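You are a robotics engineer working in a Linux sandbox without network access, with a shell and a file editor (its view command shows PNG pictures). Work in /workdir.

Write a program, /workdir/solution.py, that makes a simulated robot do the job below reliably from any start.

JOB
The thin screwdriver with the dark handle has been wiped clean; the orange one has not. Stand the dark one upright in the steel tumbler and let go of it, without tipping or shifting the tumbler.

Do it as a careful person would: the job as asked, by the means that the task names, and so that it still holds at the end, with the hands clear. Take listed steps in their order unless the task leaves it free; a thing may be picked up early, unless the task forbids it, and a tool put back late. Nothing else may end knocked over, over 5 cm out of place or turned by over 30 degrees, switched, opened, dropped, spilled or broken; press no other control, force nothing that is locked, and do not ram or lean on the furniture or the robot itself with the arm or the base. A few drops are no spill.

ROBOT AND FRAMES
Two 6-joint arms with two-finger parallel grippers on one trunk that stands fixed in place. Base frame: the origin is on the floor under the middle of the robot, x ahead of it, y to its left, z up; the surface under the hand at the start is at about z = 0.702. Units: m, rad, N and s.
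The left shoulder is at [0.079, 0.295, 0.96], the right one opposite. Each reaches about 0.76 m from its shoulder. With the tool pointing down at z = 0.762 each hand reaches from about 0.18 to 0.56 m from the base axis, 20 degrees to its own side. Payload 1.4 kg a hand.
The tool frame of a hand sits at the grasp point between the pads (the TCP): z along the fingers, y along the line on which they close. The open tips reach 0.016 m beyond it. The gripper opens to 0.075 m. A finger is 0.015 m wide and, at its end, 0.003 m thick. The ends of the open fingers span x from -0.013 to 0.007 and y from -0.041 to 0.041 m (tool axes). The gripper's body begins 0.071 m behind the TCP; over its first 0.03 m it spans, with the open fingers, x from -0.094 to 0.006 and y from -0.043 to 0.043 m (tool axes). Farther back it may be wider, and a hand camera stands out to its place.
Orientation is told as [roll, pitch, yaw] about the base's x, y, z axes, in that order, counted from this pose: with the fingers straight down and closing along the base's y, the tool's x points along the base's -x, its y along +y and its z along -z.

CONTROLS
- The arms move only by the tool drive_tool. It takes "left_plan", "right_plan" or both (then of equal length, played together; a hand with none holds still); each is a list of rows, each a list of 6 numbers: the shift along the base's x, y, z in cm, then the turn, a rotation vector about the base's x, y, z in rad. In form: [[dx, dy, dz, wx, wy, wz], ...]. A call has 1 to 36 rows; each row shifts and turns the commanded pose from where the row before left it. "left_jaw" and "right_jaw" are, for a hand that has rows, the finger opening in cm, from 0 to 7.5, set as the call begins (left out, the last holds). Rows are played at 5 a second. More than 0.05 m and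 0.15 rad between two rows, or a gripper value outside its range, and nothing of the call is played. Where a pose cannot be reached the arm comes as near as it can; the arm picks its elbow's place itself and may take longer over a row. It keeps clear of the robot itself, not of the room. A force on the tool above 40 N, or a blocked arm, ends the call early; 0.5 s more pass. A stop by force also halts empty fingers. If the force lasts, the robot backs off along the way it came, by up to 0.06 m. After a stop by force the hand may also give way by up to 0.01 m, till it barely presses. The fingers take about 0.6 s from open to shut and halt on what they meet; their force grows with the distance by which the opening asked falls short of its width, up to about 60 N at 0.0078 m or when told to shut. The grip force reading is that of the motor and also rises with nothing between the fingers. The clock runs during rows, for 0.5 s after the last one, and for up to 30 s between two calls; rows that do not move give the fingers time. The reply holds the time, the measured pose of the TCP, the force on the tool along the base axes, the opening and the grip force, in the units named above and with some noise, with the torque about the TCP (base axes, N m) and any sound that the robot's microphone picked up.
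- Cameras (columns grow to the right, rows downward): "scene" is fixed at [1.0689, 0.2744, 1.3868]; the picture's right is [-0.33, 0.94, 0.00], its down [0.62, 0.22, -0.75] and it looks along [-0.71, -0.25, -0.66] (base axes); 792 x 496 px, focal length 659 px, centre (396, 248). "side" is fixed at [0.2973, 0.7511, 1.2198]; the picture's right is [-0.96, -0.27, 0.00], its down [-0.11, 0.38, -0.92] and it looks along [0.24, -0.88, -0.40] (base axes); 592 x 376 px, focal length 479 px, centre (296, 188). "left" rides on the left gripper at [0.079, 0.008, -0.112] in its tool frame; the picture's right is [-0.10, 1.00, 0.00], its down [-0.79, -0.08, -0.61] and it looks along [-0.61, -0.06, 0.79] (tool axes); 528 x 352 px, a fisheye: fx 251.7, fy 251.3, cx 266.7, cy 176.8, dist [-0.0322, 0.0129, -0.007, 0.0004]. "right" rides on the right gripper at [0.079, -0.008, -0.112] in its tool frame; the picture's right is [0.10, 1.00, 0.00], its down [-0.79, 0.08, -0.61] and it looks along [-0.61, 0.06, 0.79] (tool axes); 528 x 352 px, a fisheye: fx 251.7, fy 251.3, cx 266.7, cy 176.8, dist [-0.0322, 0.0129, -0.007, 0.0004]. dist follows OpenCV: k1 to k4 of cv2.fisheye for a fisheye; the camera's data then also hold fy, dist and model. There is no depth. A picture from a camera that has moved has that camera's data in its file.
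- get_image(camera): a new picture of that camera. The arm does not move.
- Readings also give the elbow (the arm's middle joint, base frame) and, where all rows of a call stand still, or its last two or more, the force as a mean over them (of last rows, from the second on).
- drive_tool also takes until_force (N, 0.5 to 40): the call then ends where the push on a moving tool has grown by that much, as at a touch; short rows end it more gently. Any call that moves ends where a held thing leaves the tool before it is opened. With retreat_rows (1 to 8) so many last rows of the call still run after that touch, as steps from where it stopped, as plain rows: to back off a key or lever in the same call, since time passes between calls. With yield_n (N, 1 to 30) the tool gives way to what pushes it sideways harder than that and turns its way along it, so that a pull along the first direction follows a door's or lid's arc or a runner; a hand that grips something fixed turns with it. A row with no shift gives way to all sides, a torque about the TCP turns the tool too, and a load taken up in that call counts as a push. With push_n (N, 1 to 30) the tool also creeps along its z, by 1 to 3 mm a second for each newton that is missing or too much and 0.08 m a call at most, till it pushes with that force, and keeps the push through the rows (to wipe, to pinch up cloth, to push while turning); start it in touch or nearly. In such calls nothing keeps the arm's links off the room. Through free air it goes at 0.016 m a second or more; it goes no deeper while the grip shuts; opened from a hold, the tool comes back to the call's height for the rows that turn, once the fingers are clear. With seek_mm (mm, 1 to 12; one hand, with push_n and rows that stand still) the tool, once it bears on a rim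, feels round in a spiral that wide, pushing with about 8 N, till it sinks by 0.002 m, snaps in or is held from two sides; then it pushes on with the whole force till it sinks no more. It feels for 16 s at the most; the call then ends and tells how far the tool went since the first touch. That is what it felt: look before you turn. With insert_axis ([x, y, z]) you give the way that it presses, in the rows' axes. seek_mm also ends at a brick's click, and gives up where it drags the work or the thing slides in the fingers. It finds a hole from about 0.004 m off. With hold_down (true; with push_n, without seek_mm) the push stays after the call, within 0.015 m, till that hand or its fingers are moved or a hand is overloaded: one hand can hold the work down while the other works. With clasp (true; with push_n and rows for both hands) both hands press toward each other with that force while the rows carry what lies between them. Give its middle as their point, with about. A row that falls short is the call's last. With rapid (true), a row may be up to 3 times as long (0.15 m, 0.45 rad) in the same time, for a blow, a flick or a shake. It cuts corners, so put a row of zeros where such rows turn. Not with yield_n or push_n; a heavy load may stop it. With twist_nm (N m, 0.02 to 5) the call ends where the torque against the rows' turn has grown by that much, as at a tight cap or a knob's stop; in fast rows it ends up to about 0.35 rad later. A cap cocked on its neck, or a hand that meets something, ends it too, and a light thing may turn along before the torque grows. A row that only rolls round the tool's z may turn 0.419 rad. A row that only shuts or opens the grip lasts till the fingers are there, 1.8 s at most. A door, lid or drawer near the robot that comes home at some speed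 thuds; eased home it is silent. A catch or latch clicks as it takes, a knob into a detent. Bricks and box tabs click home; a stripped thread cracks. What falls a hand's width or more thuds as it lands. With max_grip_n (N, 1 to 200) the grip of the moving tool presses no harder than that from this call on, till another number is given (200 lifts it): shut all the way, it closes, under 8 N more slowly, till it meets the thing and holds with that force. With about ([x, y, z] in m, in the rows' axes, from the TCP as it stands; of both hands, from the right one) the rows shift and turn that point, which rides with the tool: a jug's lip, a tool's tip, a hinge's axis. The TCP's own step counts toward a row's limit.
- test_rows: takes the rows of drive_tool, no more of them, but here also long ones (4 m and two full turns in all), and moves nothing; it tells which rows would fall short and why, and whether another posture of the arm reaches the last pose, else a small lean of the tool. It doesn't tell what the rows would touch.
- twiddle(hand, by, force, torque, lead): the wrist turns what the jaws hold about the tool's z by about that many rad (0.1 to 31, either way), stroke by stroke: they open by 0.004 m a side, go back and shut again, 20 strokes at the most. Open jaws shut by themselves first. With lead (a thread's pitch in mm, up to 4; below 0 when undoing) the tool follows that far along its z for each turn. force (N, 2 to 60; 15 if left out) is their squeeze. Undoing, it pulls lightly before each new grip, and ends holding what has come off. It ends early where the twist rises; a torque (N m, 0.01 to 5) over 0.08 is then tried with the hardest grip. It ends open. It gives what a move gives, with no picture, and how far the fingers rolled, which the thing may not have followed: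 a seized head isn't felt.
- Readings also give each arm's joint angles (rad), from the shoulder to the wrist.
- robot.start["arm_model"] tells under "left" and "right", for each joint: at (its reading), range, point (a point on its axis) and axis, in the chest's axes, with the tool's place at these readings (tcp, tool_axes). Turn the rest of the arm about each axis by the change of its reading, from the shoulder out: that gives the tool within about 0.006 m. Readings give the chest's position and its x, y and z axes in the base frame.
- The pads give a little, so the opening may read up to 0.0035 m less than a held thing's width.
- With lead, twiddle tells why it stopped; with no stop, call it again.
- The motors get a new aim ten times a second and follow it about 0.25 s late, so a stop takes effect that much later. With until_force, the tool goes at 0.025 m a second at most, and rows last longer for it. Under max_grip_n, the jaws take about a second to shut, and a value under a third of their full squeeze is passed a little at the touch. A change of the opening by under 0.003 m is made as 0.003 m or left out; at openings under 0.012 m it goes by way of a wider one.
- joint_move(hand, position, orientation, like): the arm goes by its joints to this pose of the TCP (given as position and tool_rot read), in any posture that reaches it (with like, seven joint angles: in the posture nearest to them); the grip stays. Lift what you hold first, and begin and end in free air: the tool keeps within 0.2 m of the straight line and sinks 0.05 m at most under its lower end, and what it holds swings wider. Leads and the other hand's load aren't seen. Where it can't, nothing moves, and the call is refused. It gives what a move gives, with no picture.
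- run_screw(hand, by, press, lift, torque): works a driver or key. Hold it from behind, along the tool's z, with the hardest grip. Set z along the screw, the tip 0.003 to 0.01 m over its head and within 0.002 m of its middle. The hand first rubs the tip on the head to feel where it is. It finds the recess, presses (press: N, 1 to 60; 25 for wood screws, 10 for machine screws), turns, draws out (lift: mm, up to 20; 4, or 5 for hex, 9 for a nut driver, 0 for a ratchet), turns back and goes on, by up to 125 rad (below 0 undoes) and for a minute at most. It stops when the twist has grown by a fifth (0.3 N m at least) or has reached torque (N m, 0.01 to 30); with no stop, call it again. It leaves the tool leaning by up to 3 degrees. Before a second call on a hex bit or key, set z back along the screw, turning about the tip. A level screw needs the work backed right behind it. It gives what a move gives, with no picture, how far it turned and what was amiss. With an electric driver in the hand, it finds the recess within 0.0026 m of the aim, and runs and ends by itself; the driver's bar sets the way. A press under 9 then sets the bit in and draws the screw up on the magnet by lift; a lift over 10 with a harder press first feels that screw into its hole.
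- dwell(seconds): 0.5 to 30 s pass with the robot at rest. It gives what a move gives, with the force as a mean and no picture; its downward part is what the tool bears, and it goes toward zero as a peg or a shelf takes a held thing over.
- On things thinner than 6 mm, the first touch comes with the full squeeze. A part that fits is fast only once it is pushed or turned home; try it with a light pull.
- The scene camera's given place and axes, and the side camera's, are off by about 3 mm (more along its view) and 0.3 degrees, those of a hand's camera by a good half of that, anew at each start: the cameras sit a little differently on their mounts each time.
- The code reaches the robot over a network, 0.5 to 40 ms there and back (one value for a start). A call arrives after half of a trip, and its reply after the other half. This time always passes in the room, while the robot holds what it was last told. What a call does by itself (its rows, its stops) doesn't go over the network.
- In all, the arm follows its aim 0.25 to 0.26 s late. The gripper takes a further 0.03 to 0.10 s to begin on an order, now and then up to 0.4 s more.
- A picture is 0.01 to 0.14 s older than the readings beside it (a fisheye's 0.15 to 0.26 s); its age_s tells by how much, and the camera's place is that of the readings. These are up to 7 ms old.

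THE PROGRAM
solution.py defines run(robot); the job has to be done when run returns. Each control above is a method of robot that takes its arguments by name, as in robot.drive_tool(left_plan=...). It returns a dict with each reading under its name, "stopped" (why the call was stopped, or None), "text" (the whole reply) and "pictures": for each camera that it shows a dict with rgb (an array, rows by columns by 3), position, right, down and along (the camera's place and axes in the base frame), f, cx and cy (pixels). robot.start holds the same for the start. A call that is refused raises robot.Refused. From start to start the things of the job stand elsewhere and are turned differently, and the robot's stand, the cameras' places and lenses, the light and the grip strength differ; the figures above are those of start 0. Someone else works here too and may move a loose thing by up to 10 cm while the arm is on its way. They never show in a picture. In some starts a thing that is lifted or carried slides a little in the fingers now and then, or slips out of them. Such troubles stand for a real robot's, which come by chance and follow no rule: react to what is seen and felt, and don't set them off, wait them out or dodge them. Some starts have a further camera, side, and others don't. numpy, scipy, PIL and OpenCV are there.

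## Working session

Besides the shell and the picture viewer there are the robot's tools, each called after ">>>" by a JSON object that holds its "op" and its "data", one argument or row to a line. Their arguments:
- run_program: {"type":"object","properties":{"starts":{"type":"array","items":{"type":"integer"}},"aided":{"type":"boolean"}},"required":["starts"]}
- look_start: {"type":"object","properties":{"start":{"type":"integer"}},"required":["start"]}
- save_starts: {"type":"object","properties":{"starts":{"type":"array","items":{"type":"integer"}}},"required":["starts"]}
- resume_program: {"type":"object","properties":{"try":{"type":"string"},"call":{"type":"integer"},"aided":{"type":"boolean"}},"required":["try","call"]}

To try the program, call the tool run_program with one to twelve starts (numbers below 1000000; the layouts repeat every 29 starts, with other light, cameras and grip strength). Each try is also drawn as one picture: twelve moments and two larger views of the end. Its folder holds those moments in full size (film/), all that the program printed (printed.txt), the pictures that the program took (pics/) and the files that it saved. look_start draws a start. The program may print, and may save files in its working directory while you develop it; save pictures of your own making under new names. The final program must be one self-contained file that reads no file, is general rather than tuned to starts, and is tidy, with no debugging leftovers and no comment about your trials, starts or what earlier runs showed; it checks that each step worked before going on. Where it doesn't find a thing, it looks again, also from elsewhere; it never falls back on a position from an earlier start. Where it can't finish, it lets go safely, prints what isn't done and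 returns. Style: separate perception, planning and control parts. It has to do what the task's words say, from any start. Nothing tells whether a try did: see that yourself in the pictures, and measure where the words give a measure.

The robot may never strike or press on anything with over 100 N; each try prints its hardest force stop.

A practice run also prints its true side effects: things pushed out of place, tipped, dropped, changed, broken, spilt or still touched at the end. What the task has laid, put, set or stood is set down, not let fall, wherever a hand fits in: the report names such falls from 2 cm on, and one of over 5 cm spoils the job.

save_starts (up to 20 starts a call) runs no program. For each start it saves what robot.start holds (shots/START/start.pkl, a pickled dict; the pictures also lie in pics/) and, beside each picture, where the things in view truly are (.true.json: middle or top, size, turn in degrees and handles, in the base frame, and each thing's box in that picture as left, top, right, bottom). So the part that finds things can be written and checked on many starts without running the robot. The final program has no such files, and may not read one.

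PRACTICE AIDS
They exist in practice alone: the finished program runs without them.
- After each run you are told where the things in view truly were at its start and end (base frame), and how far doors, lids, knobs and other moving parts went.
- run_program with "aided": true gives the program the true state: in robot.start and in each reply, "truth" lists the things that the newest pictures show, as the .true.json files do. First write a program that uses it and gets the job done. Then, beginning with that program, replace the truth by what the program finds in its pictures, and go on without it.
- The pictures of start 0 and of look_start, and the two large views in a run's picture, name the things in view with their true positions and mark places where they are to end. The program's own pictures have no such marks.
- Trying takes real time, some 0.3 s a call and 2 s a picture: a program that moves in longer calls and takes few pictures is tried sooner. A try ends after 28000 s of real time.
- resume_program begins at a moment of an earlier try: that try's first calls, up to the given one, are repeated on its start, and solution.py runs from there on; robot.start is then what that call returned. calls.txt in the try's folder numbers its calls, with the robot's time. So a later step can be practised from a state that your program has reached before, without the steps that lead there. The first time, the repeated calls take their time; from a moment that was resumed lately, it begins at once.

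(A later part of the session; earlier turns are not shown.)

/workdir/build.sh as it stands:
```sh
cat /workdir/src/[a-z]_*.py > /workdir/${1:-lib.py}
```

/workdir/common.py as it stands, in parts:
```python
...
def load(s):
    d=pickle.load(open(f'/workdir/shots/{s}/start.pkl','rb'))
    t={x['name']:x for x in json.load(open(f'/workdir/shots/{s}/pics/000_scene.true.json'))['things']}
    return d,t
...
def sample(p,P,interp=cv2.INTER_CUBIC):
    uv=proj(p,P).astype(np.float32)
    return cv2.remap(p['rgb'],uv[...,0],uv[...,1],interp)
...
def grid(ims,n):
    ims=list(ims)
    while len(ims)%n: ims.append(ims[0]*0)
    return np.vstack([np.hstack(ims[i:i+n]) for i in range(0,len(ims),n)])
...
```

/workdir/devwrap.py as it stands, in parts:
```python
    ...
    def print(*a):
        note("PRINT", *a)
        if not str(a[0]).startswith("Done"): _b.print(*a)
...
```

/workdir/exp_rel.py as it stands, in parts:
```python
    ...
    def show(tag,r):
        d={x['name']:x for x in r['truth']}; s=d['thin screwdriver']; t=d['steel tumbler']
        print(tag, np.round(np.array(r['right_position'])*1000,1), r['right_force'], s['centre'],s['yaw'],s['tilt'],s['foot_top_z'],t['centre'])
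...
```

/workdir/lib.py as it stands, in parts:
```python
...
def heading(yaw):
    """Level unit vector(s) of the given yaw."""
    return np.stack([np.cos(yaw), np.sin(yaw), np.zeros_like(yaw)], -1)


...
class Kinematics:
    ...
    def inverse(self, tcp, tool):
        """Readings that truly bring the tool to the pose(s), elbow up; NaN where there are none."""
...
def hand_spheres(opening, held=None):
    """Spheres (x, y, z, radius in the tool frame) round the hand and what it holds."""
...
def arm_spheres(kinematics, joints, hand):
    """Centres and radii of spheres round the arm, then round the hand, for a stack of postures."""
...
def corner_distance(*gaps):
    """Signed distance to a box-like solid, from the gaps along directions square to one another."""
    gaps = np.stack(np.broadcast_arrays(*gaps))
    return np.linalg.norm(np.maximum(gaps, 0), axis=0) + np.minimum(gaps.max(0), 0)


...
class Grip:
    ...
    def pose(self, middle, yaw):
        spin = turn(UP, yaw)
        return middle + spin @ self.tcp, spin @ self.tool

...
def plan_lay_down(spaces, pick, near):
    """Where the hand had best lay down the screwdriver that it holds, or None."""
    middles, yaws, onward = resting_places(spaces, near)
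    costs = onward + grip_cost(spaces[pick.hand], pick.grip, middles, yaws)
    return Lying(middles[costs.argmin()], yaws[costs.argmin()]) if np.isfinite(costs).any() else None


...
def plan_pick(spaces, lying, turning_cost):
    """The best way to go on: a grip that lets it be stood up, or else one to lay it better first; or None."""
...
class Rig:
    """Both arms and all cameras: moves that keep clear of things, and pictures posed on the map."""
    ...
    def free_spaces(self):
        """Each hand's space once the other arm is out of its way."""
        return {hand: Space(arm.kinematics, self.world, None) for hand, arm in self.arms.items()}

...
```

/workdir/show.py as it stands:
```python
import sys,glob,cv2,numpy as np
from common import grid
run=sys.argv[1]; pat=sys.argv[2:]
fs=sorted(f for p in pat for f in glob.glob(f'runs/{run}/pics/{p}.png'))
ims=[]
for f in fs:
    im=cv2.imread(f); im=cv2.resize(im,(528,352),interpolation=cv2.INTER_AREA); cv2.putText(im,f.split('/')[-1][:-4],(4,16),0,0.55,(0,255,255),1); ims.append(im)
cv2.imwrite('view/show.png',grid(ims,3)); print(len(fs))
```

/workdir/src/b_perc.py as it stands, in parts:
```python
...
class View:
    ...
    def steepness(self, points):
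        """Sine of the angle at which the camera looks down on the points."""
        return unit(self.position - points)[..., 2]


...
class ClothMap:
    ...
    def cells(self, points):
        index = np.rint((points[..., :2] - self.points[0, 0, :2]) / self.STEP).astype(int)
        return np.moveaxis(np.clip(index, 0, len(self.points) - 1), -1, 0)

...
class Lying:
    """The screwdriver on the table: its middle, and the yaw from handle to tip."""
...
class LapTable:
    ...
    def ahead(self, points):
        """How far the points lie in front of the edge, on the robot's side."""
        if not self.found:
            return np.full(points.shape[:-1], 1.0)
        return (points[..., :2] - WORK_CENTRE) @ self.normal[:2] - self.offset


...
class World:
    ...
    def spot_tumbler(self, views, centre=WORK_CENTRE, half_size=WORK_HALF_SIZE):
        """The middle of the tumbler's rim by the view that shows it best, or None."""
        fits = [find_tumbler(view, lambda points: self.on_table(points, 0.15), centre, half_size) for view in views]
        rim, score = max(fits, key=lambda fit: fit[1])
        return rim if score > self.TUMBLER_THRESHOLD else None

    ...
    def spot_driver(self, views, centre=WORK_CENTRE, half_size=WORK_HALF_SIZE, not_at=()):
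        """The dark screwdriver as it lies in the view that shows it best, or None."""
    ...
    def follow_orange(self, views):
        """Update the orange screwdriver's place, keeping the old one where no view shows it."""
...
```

View /workdir/view/show.png

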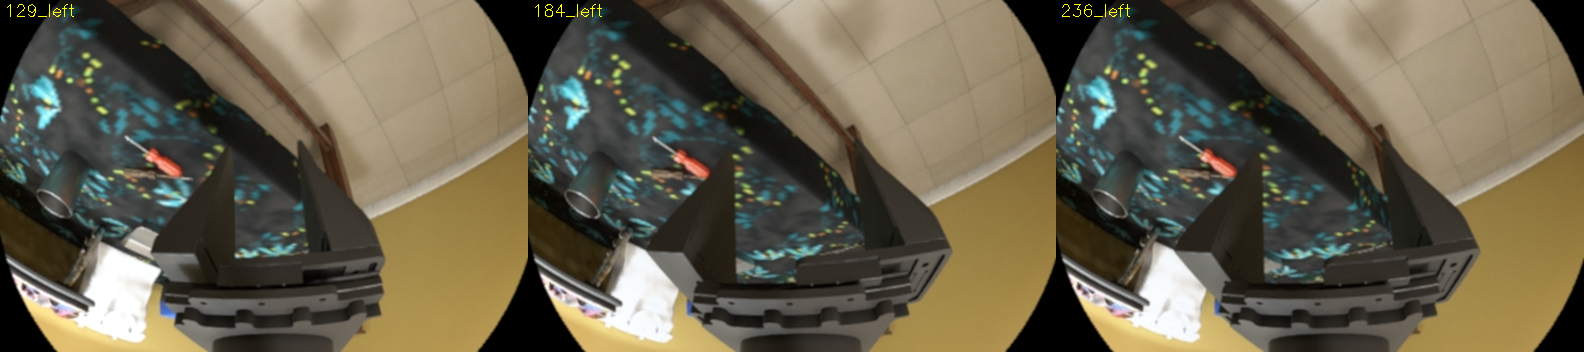

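```bash
cd /workdir && ls runs/015_start3023/pics | grep -v json | tr '\n' ' ' | cut -c1-500; python - <<'E'
import pickle,numpy as np
log,est=pickle.load(open('runs/015_start3023/log.pkl','rb'))[:2]
for x in log[0][2]['truth']:
    print({k:v for k,v in x.items() if k in('name','centre','size','turn','yaw','foot_top_z')})
E
```

```text
000_left.png 000_right.png 000_scene.png 000_side.png 008_right.png 009_scene.png 015_right.png 016_scene.png 032_right.png 033_scene.png 038_right.png 039_scene.png 049_right.png 055_scene.png 058_right.png 059_scene.png 090_right.png 091_scene.png 095_right.png 096_scene.png 107_right.png 108_scene.png 112_right.png 113_scene.png 125_right.png 132_right.png 133_scene.png 138_right.png 139_scene.png 144_right.png 145_scene.png 146_right.png 147_scene.png 151_right.png 152_scene.png 156_right.pn
{'name': 'thin screwdriver', 'centre': [0.447, -0.29, 0.709], 'size': [0.14, 0.016, 0.014], 'yaw': 36.0, 'foot_top_z': [0.702, 0.715]}
{'name': 'steel tumbler', 'centre': [0.664, -0.012, 0.752], 'size': [0.08, 0.078, 0.1], 'yaw': 15.0, 'foot_top_z': [0.702, 0.802]}
{'name': 'short screwdriver', 'centre': [0.519, -0.033, 0.711], 'size': [0.114, 0.021, 0.018], 'yaw': -135.0, 'foot_top_z': [0.702, 0.72]}
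```

```bash
cd /workdir && python show.py 015_start3023 000_scene 000_side 000_right 090_right 095_right 096_scene; python - <<'E'
import pickle,numpy as np,collections
log,est=pickle.load(open('/workdir/runs/015_start3023/log.pkl','rb'))[:2]
seen={}
for n,k,r in log:
    for x in r.get('truth',[]):
        seen.setdefault(x['name'],x)
for n,x in seen.items(): print(n,x['centre'],x['size'],x.get('yaw'),x.get('foot_top_z'))
E
```

```text
6
thin screwdriver [0.447, -0.29, 0.709] [0.14, 0.016, 0.014] 36.0 [0.702, 0.715]
steel tumbler [0.664, -0.012, 0.752] [0.08, 0.078, 0.1] 15.0 [0.702, 0.802]
short screwdriver [0.519, -0.033, 0.711] [0.114, 0.021, 0.018] -135.0 [0.702, 0.72]
large screwdriver [0.782, -0.407, 0.955] [0.227, 0.029, 0.025] 51.0 [0.942, 0.967]
studded bracket [0.832, -0.393, 0.956] [0.054, 0.033, 0.028] -132.0 [0.942, 0.97]Traceback (most recent call last):
  File "<stdin>", line 7, in <module>
KeyError: 'size'
```

View /workdir/view/show.png

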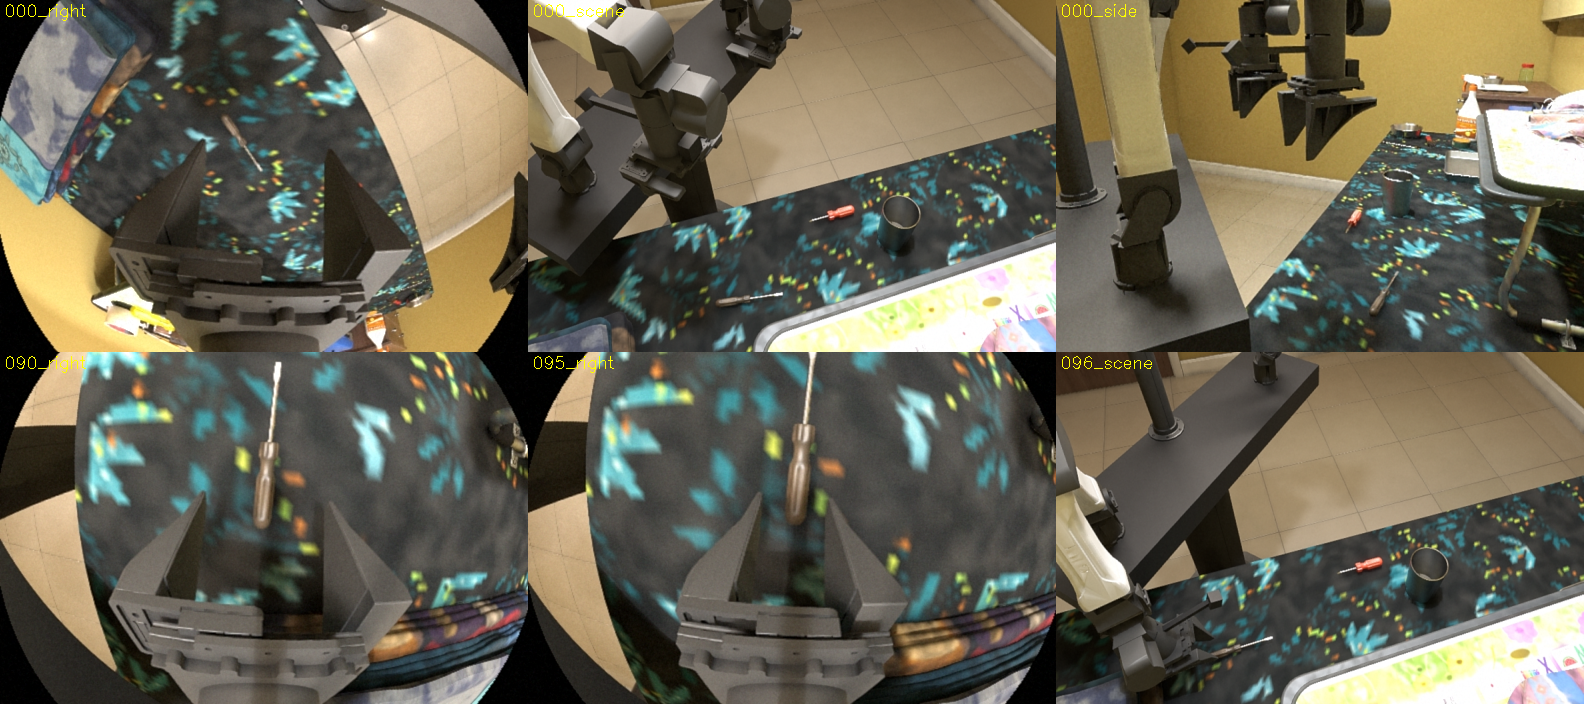

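```bash
cd /workdir && cat common.py; python - <<'E'
import pickle,numpy as np,collections
log,est=pickle.load(open('/workdir/runs/015_start3023/log.pkl','rb'))[:2]
seen={}
for n,k,r in log:
    for x in r.get('truth',[]):
        seen.setdefault(x['name'],x)
for n,x in seen.items(): print(n,{k:v for k,v in x.items() if k not in('name','boxes','box')}.__repr__()[:200])
E
cat t_start.py t_plan.py
```

```text
import pickle,json,numpy as np,cv2
TZ=0.702
def load(s):
    d=pickle.load(open(f'/workdir/shots/{s}/start.pkl','rb'))
    t={x['name']:x for x in json.load(open(f'/workdir/shots/{s}/pics/000_scene.true.json'))['things']}
    return d,t
def proj(p,P):
    R=np.array([p['right'],p['down'],p['along']]); q=(np.asarray(P)-p['position'])@R.T
    if p.get('model')=='fisheye':
        r=np.hypot(q[...,0],q[...,1])+1e-12; th=np.arctan2(r,q[...,2]); k=p['dist']
        td=th*(1+k[0]*th**2+k[1]*th**4+k[2]*th**6+k[3]*th**8)
        return np.stack([p['cx']+p['f']*td*q[...,0]/r,p['cy']+p['fy']*td*q[...,1]/r],-1)
    return np.stack([p['cx']+p['f']*q[...,0]/q[...,2],p['cy']+p['f']*q[...,1]/q[...,2]],-1)
def sample(p,P,interp=cv2.INTER_CUBIC):
    uv=proj(p,P).astype(np.float32)
    return cv2.remap(p['rgb'],uv[...,0],uv[...,1],interp)
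def patch(p,c,yaw,L=0.1,W=0.03,res=0.0005,z=None):
    a=np.arange(-L,L,res); b=np.arange(-W,W,res); A,B=np.meshgrid(a,b)
    d=np.array([np.cos(yaw),np.sin(yaw),0]); n=np.array([np.sin(yaw),-np.cos(yaw),0])
    c=np.array(c,float)
    if z is not None: c[2]=z
    return sample(p,c+A[...,None]*d+B[...,None]*n)
def grid(ims,n):
    ims=list(ims)
    while len(ims)%n: ims.append(ims[0]*0)
    return np.vstack([np.hstack(ims[i:i+n]) for i in range(0,len(ims),n)])
def hand_view(pic,r,h):
    import lib
    v=lib.View(pic)
    if h in ('left','right'):
        R=lib.Rotation.from_euler('xyz',r[h+'_tool_rot']).as_matrix()@lib.TOOL_DOWN
        v=v.without(*[np.array(r[h+'_position'])+c@R.T for c in lib.gripper_solids(r[h+'_grip_width'])])
    return v
def cached(s):
    import lib
    d,t=load(s); P,depth=pickle.load(open(f'/workdir/cache/{s}.pkl','rb')); V={}
    for k,(p,a) in P.items():
        V[k]=hand_view(d['pictures'][k],d,k); V[k].position=p; V[k].axes=a
    m=lib.ClothMap(V['scene']); m.depth=depth
    return d,t,V,m
thin screwdriver {'centre': [0.447, -0.29, 0.709], 'size': [0.14, 0.016, 0.014], 'yaw': 36.0, 'tilt': 0, 'foot_top_z': [0.702, 0.715]}
steel tumbler {'centre': [0.664, -0.012, 0.752], 'size': [0.08, 0.078, 0.1], 'yaw': 15.0, 'tilt': 0, 'foot_top_z': [0.702, 0.802]}
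short screwdriver {'centre': [0.519, -0.033, 0.711], 'size': [0.114, 0.021, 0.018], 'yaw': -135.0, 'tilt': 0, 'foot_top_z': [0.702, 0.72]}
large screwdriver {'centre': [0.782, -0.407, 0.955], 'size': [0.227, 0.029, 0.025], 'yaw': 51.0, 'tilt': 0, 'foot_top_z': [0.942, 0.967]}
studded bracket {'centre': [0.832, -0.393, 0.956], 'size': [0.054, 0.033, 0.028], 'yaw': -132.0, 'tilt': 0, 'foot_top_z': [0.942, 0.97]}
screw packet {'centre': [0.85, -0.454, 0.947], 'corners': [[0.906, -0.491, 0.95], [0.917, -0.453, 0.95], [0.794, -0.417, 0.95], [0.783, -0.455, 0.95]], 'top_z': 0.953}
folded blanket {'centre': [0.296, -0.777, 0.728], 'size': [0.464, 0.547, 0.052], 'yaw': -135.0, 'tilt': 0, 'foot_top_z': [0.702, 0.754]}
folded bedspread {'centre': [0.299, -0.792, 0.769], 'size': [0.443, 0.535, 0.032], 'yaw': -135.0, 'tilt': 0, 'foot_top_z': [0.754, 0.785]}
folded quilt {'centre': [0.301, -0.794, 0.797], 'corners': [[0.331, -1.109, 0.789], [0.621, -0.823, 0.796], [0.269, -0.48, 0.8], [-0.014, -0.76, 0.789]], 'top_z': 0.81, 'own_corners': [[-0.014, -0.76, 0.789], [-0.
striped rag {'centre': [0.983, -0.248, 0.954], 'corners': [[1.116, -0.275, 0.942], [1.064, -0.091, 0.943], [0.828, -0.273, 0.948], [0.967, -0.395, 0.942]], 'top_z': 0.976, 'own_corners': [[1.088, -0.096, 0.942], 
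screwdriver handle {'centre': [0.948, -0.352, 0.953], 'size': [0.092, 0.025, 0.021], 'yaw': 25.0, 'tilt': 0, 'foot_top_z': [0.942, 0.963]}
import sys,pickle,numpy as np,lib
from common import load
from multiprocessing import Pool
import cv2; cv2.setNumThreads(1)
def one(s):
    d,t=load(s); out=[]
    for noside in (0,1):
        class R: start=dict(d)
        if noside: R.start['pictures']={k:v for k,v in d['pictures'].items() if k!='side'}
        rig=lib.Rig(R); w=rig.world; V=rig.first_views
        T=[lib.find_tumbler(v,lambda p:w.on_table(p,.15)) for v in V]
        w.rim=max(T,key=lambda f:f[1])[0]
        D=[lib.find_driver(w.hide_tumbler(v),lambda p:w.on_table(p,.1)) for v in V]
        ct=np.array(t['steel tumbler']['centre'])[:2]; cd=np.array(t['thin screwdriver']['centre'])[:2]
        f=lambda p,sc,c:'%s%.2f'%('+' if np.linalg.norm(p[:2]-c)<.035 else '-',sc)
        w.follow_orange(V); p=lib.plan_pick(rig.free_spaces(),max(D,key=lambda x:x.score),3.0)
        out.append('T '+' '.join(f(p,sc,ct) for p,sc in T)+' D '+' '.join(f(x.middle,x.score,cd) for x in D)+' %s %s'%(w.lap_table.found,p and (p.hand[0],round(float(p.cost),1),p.to_turn)))
    return f'{s} '+' || '.join(out)
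if __name__=='__main__':
    with Pool(2) as P:
        for r in P.imap(one,range(40)): print(r,flush=True)
from lib import *
from common import *
import sys,time
np.set_printoptions(precision=2,suppress=True,linewidth=200)
for s in map(int,sys.argv[1:]):
    d,t,V,m=cached(s); w=World(V['scene']); w.cloth=m
    for k in V:
        if k!='scene': w.lap_table.add(V[k])
    w.spot_tumbler([V['scene']]); w.spot_orange(V.values()); x=t['thin screwdriver']; ly=Lying(np.array(x['centre']),np.radians(x['yaw']))
    sp={h:Space(Kinematics(d,h),w,None) for h in HANDS}; t0=time.process_time()
    p=plan_pick(sp,ly); o='%d lap %.0f %.3f or %d'%(s,np.degrees(np.arctan2(*w.lap_table.normal[1::-1])),w.lap_table.ahead(np.zeros(3)),len(w.orange)/7)
    if p is None: print(o,'NONE'); continue
    o+=' %s cost %.1f lean %.0f side %d roll %.0f'%(p.hand,p.cost,np.degrees(np.arcsin(p.grip.tool[0,2])),p.grip.tool[0,0]>0,np.degrees(np.arcsin(p.grip.tool[2,1])))
    if p.spot: 
        o+=' -> %s %.0f'%(p.spot.middle[:2]-ly.middle[:2],np.degrees(wrap(p.spot.yaw-ly.yaw))); p=plan_pick(sp,p.spot); o+=' then %s %.1f lean %.0f %s'%(p.hand,p.cost,np.degrees(np.arcsin(p.grip.tool[0,2])),p.spot)
    pl=plan_placement(sp[p.hand],p.grip.held())
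    print(o,'place %.1f'%pl.cost,sp[p.hand].kinematics.inverse(pl.tcp,pl.tool),'%.0fs'%(time.process_time()-t0),flush=True)
```

```bash
cd /workdir && cat > t_room.py <<'E'
import json,glob,numpy as np
def truth(s):
    T={}
    for f in glob.glob(f'/workdir/shots/{s}/pics/*.true.json'):
        for x in json.load(open(f))['things']: T.setdefault(x['name'],x)
    return T
if __name__=='__main__':
    names={}
    for s in range(29):
        T=truth(s); b=T.get('folded blanket')
        if b is None: print(s,'no blanket'); continue
        c=np.array(b['centre'][:2]); y=np.radians(b['yaw']+180); U=np.array([np.cos(y),np.sin(y)]); V=np.array([U[1],-U[0]])
        uv=lambda p:np.round([(np.array(p[:2])-c)@U-0.232,(np.array(p[:2])-c)@V+0.273],2)
        d=T['thin screwdriver']
        print(s,b['yaw'],'base',uv([0,0]),'drv',uv(d['centre']),round(d['yaw']-b['yaw']-180)%360,'tum',uv(T['steel tumbler']['centre']),'or',uv(T['short screwdriver']['centre']))
        for n,x in T.items():
            if 'foot_top_z' in x and x['foot_top_z'][0]<0.75 and x['foot_top_z'][1]>0.7: names.setdefault(n,[]).append((uv(x['centre']),x['size'],x['yaw']-b['yaw']))
    for n,l in names.items():
        p=np.array([a[0] for a in l]); print(n,len(l),p.min(0),p.max(0),l[0][1:])
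E
python t_room.py
```

```text
0 no blanket
1 -135.0 base [ 0.11 -0.44] drv [0.38 0.09] 155 tum [0.57 0.03] or [ 0.52 -0.1 ]
2 no blanket
3 no blanket
4 no blanket
5 no blanket
6 no blanket
7 no blanket
8 no blanket
9 no blanket
10 no blanket
11 no blanket
12 no blanket
13 no blanket
14 no blanket
15 no blanket
16 -135.0 base [ 0.16 -0.44] drv [ 0.44 -0.13] 227 tum [0.74 0.04] or [ 0.68 -0.1 ]
17 no blanket
18 no blanket
19 no blanket
20 no blanket
21 no blanket
22 no blanket
23 no blanket
24 no blanket
25 no blanketTraceback (most recent call last):
  File "/workdir/t_room.py", line 15, in <module>
    print(s,b['yaw'],'base',uv([0,0]),'drv',uv(d['centre']),round(d['yaw']-b['yaw']-180)%360,'tum',uv(T['steel tumbler']['centre']),'or',uv(T['short screwdriver']['centre']))
                                                                                                                                            ~^^^^^^^^^^^^^^^^^^^^^
KeyError: 'short screwdriver'
```

```bash
cd /workdir && cat > t_room.py <<'E'
import json,glob,pickle,re,numpy as np
def truths():
    out={}
    for f in sorted(glob.glob('/workdir/runs/01[345]_*/log.pkl')):
        T={}
        for n,k,r in pickle.load(open(f,'rb'))[0]:
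            for x in r.get('truth',[]): T.setdefault(x['name'],x)
        out[int(re.findall(r'start(\d+)',f)[0])]=T
    return out
if __name__=='__main__':
    A=truths(); pickle.dump(A,open('cache/truths.pkl','wb'))
    names={}
    for s,T in A.items():
        b=T.get('folded blanket')
        if b is None: print(s,s%29,'no blanket',len(T)); continue
        c=np.array(b['centre'][:2]); y=np.radians(b['yaw']+180); U=np.array([np.cos(y),np.sin(y)]); V=np.array([U[1],-U[0]])
        uv=lambda p:np.round([(np.array(p[:2])-c)@U-0.232,(np.array(p[:2])-c)@V+0.273],2)
        d=T['thin screwdriver']
        print(s,s%29,b['yaw'],'base',uv([0,0]),'drv',uv(d['centre']),round(d['yaw']-b['yaw']-180)%360,'tum',uv(T['steel tumbler']['centre']))
        for n,x in T.items():
            if 'foot_top_z' in x and x['foot_top_z'][0]<0.75 and x['foot_top_z'][1]>0.7: names.setdefault(n,[]).append((uv(x['centre']),x['size'],x['yaw']-b['yaw']))
    for n,l in names.items():
        p=np.array([a[0] for a in l]); print(n,len(l),p.min(0),p.max(0),l[0][1:])
    print(sorted({n for T in A.values() for n in T}))
E
python t_room.py
```

```text
3001 14 -135.0 base [ 0.16 -0.39] drv [ 0.57 -0.07] 140 tum [0.7 0.1]
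3002 15 -135.0 base [ 0.16 -0.44] drv [0.26 0.05] 151 tum [0.54 0.03]
3003 16 -135.0 base [ 0.16 -0.44] drv [ 0.44 -0.13] 227 tum [0.74 0.04]
3004 17 -135.0 base [ 0.11 -0.44] drv [0.32 0.07] 253 tum [0.42 0.06]
3005 18 -135.0 base [ 0.11 -0.44] drv [ 0.2  -0.11] 138 tum [0.42 0.03]
3006 19 no blanket 8
3007 20 no blanket 10
3008 21 -135.0 base [ 0.06 -0.39] drv [0.37 0.  ] 50 tum [0.63 0.08]
3009 22 -135.0 base [ 0.16 -0.44] drv [ 0.39 -0.08] 69 tum [0.47 0.11]
3010 23 -135.0 base [ 0.06 -0.44] drv [0.46 0.1 ] 4 tum [0.65 0.04]
3011 24 no blanket 12
3012 25 -135.0 base [ 0.16 -0.39] drv [ 0.51 -0.07] 9 tum [0.66 0.11]
3013 26 -135.0 base [ 0.11 -0.44] drv [ 0.46 -0.04] 295 tum [ 0.69 -0.01]
3014 27 -135.0 base [ 0.16 -0.39] drv [ 0.44 -0.06] 257 tum [ 0.6  -0.01]
3015 28 -135.0 base [ 0.16 -0.39] drv [0.17 0.  ] 20 tum [0.34 0.08]
3016 0 -135.0 base [ 0.11 -0.44] drv [ 0.6  -0.18] 356 tum [0.66 0.06]
3017 1 -135.0 base [ 0.11 -0.44] drv [0.38 0.09] 155 tum [0.57 0.03]
3018 2 -135.0 base [ 0.11 -0.44] drv [ 0.24 -0.11] 54 tum [0.54 0.03]
3019 3 -135.0 base [ 0.06 -0.49] drv [ 0.41 -0.07] 288 tum [ 0.52 -0.01]
3020 4 -135.0 base [ 0.16 -0.44] drv [0.44 0.13] 283 tum [0.7  0.06]
3021 5 -135.0 base [ 0.11 -0.39] drv [ 0.22 -0.02] 88 tum [0.45 0.07]
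3022 6 -135.0 base [ 0.11 -0.39] drv [0.41 0.04] 50 tum [ 0.62 -0.02]
3023 7 -135.0 base [ 0.11 -0.49] drv [0.22 0.04] 351 tum [ 0.57 -0.01]
3024 8 -135.0 base [ 0.06 -0.39] drv [ 0.45 -0.11] 201 tum [0.71 0.09]
3025 9 no blanket 12
3026 10 no blanket 10
thin screwdriver 21 [ 0.17 -0.18] [0.6  0.13] ([0.14, 0.016, 0.014], -40.0)
steel tumbler 21 [ 0.34 -0.02] [0.74 0.11] ([0.08, 0.078, 0.1], 252.0)
short screwdriver 21 [ 0.42 -0.16] [ 0.76 -0.01] ([0.114, 0.021, 0.018], 0.0)
folded blanket 21 [-0.23  0.27] [-0.23  0.27] ([0.464, 0.547, 0.052], 0.0)
steel tray 10 [0.98 0.17] [0.98 0.17] ([0.27, 0.16, 0.028], 2.0)
['cable lock', 'folded bedspread', 'folded blanket', 'folded quilt', 'large screwdriver', 'leaflet', 'lock cable', 'screw packet', 'screwdriver handle', 'screwdriver shaft', 'short screwdriver', 'steel tray', 'steel tumbler', 'striped rag', 'studded bracket', 'tape roll', 'thin screwdriver', 'toothbrush']
```

```bash
cd /workdir && sh build.sh && cat > v_depth.py <<'E'
import sys,pickle,numpy as np,lib,cv2
from common import load,grid
ims=[]
for s in map(int,sys.argv[1:]):
    d,t=load(s)
    class R: start=dict(d)
    R.start['pictures']={k:v for k,v in d['pictures'].items() if k!='side'}
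    rig=lib.Rig(R); w=rig.world; m=w.cloth
    im=np.zeros(m.points.shape,np.float32)
    for v in rig.first_views[:1]+rig.first_views[-2:]:
        c,seen=v.sample(m.points); seen&=v.steepness(m.points)>0.28; im[seen]=c[seen]
    im=np.clip(im*1.5,0,255).astype(np.uint8)[...,::-1].copy()
    im[cv2.dilate(m.flat,np.ones((3,3)))>0]=(0,255,255)
    im[np.abs(m.depth)<0.003]=(0,0,255)
    im[np.abs(w.lap_table.ahead(m.points))<0.002]=(255,0,255)
    c,r=m.cells(np.array(t['thin screwdriver']['centre'])); cv2.circle(im,(int(c),int(r)),8,(0,255,0),2)
    im=cv2.resize(im[::-1],(500,500),interpolation=cv2.INTER_AREA); cv2.putText(im,str(s),(4,16),0,0.6,(0,255,255),2); ims.append(im)
cv2.imwrite('view/show.png',grid(ims,3))
E
python v_depth.py 7 28 5 18 15 0
```

```text
(no output)
```

View /workdir/view/show.png

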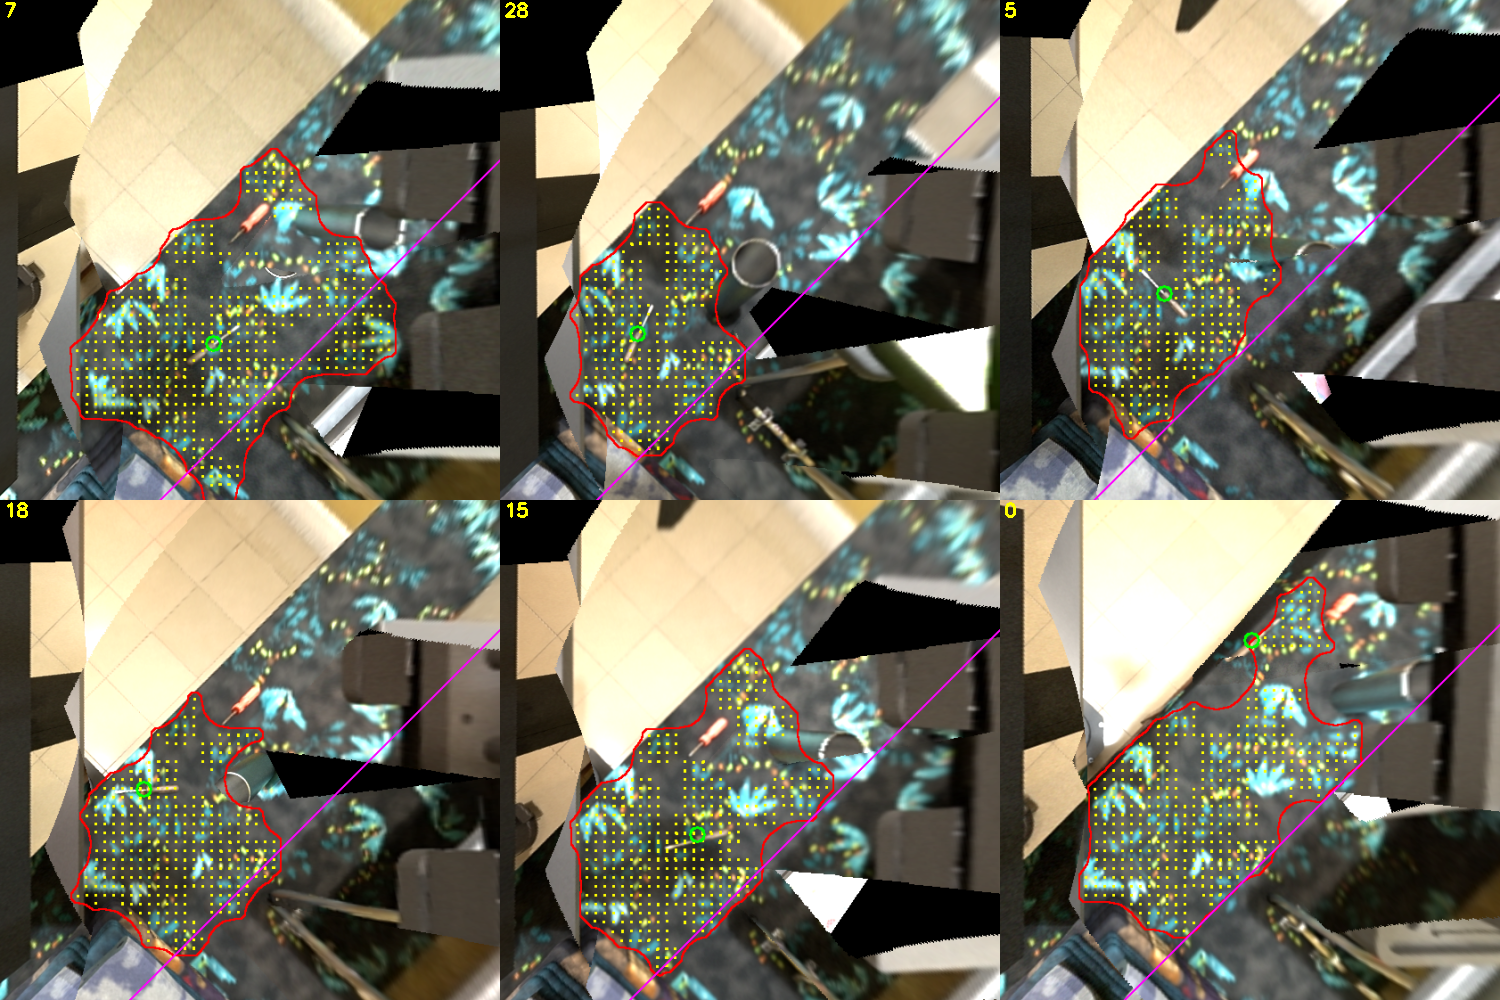

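```bash
cd /workdir
cat > t_blanket.py <<'E'
import sys,pickle,numpy as np,lib,cv2,os
from common import load
from multiprocessing import Pool
from dataclasses import replace
cv2.setNumThreads(1)
TR={s%29:T for s,T in pickle.load(open('cache/truths.pkl','rb')).items()}
def world(s,noside):
    d,t=load(s)
    class R: start=dict(d)
    if noside: R.start['pictures']={k:v for k,v in d['pictures'].items() if k!='side'}
    rig=lib.Rig(R); w=rig.world; V=rig.first_views
    f=f'cache/w{s}_{noside}.pkl'
    if not os.path.exists(f):
        w.rim=w.spot_tumbler(V); w.follow_orange(V); ly=w.spot_driver(V)
        pickle.dump((w.rim,w.orange,ly.middle,ly.yaw),open(f,'wb'))
    w.rim,w.orange,m,y=pickle.load(open(f,'rb'))
    return rig,lib.Lying(m,y,1.0),t
def gap(b,kin,tcp,tool,op):
    if b is None: return 9
    c,r=lib.arm_spheres(kin,kin.inverse(tcp,tool)[None],lib.hand_spheres(op)); c=c[0]
    y=np.radians(b['yaw']); q=c[:,:2]-b['centre'][:2]
    return (lib.corner_distance(np.abs(q@[np.cos(y),np.sin(y)])-.232,np.abs(q@[-np.sin(y),np.cos(y)])-.273,c[:,2]-.81)-r).min()
def one(a):
    s,noside=a
    rig,ly,t=world(s,noside); b=TR.get(s%29,{}).get('folded blanket'); sp=rig.free_spaces(); o=f'{s}/{noside}'
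    if b:
        y=np.radians(b['yaw']); o+=' corner %.2f'%rig.world.lap_table.ahead(np.array(b['centre'])-.232*lib.heading(y)-.273*lib.heading(y+np.pi/2))
    for n in range(2):
        p=lib.plan_pick(sp,ly,3.0*(1+n))
        if p is None: return o+' NONE'
        kin=sp[p.hand].kinematics
        o+=' | %s%.0f%s c%.1f gap %.0f'%(p.hand[0],np.degrees(np.arcsin(p.grip.tool[0,2])),'T'*p.to_turn,p.cost,1000*gap(b,kin,*p.grip.pose(ly.middle,ly.yaw),.04))
        if not p.to_turn: break
        ly=lib.plan_lay_down(sp,p,ly); o+=' lay %.0f'%(1000*gap(b,kin,*p.grip.pose(ly.middle,ly.yaw),.04))
    return o.replace('9000','-')
if __name__=='__main__':
    with Pool(2) as P:
        for r in P.imap(one,[(s,1) for s in range(29)]): print(r,flush=True)
E
time python t_blanket.py
```

```text
0/1 corner 0.19 | l25 c0.7 gap 433
1/1 corner 0.20 | r-40T c4.7 gap 206 lay 185 | r20 c0.0 gap 220
2/1 corner 0.19 | r20 c0.0 gap 91
3/1 corner 0.19 | r25 c0.8 gap 261
4/1 corner 0.17 | r30T c3.8 gap 230 lay 258 | r20 c0.0 gap 265
5/1 corner 0.20 | r0T c3.3 gap 162 lay 182 | r20 c0.0 gap 188
6/1 corner 0.20 | r-10T c3.8 gap 174 lay 188 | l20 c0.0 gap 157
7/1 corner 0.20 | r0T c3.2 gap 74 lay 63 | r20 c0.0 gap 23
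8/1 corner 0.19 | l15 c0.5 gap 438
9/1 | r-20T c3.4 gap - lay - | r20 c0.0 gap -
10/1 | r25 c2.9 gap -
11/1 | r20 c0.3 gap -
12/1 | r0T c3.2 gap - lay - | r20 c0.0 gap -
13/1 | r10 c1.3 gap -
14/1 corner 0.20 | l-20T c3.5 gap 499 lay 448 | r20 c0.0 gap 197
15/1 corner 0.20 | r10 c2.7 gap 201
16/1 corner 0.19 | l25 c1.5 gap 465
17/1 corner 0.19 | r25 c1.5 gap 227
18/1 corner 0.20 | r10 c0.8 gap 201
19/1 | l20 c1.7 gap -
20/1 | r-10T c3.3 gap - lay - | r20 c0.0 gap -
21/1 corner 0.20 | r10 c1.6 gap 194
22/1 corner 0.20 | r15 c0.2 gap 221
23/1 corner 0.19 | r30T c6.0 gap 168 lay 215 | l20 c0.0 gap 189
24/1 | r20 c0.0 gap -
25/1 corner 0.21 | l20 c0.2 gap 319
26/1 corner 0.19 | r20T c3.6 gap 217 lay 218 | l20 c0.0 gap 300
27/1 corner 0.20 | r20 c0.5 gap 230
28/1 corner 0.20 | r0T c3.3 gap 34 lay 96 | r25 c0.0 gap 49
real	6m30.199s
user	12m20.927s
sys	0m3.999s
```

```bash
cd /workdir && python - <<'E'
import pickle,numpy as np
np.set_printoptions(precision=3,suppress=True)
for s in (3016,3018,3019,3026):
    log=pickle.load(open(f'runs/015_start{s}/log.pkl','rb'))[0]; T={}
    for i,(n,k,r) in enumerate(log):
        if s==3026 and i>95: break
        for x in r.get('truth',[]): T[x['name']]=x
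    d,t,o=T['thin screwdriver'],T['steel tumbler'],T['short screwdriver']
    c=np.array(d['centre'][:2]); y=np.radians(d['yaw']); ax=np.array([np.cos(y),np.sin(y)]); n=np.array([-ax[1],ax[0]])
    q=np.array(t['centre'][:2])-c; p=np.array(o['centre'][:2])-c
    print(s,c,d['yaw'],'tumbler along/across',np.array([q@ax,q@n]),'orange',np.array([p@ax,p@n]),o['yaw']-d['yaw'],t['centre'])
E
```

```text
3016 [0.74  0.221] 96.0 tumbler along/across [-0.186  0.02 ] orange [0.006 0.036] -231.0 [0.74, 0.034, 0.752]
3018 [ 0.597 -0.067] 130.0 tumbler along/across [ 0.006 -0.061] orange [0.124 0.071] -265.0 [0.64, -0.023, 0.752]
3019 [ 0.585 -0.021] -130.0 tumbler along/across [-0.055  0.054] orange [-0.077 -0.032] -5.0 [0.662, -0.014, 0.752]
3026 [0.609 0.051] 137.0 tumbler along/across [-0.074 -0.072] orange [-0.001 -0.165] -272.0 [0.712, 0.053, 0.752]
```

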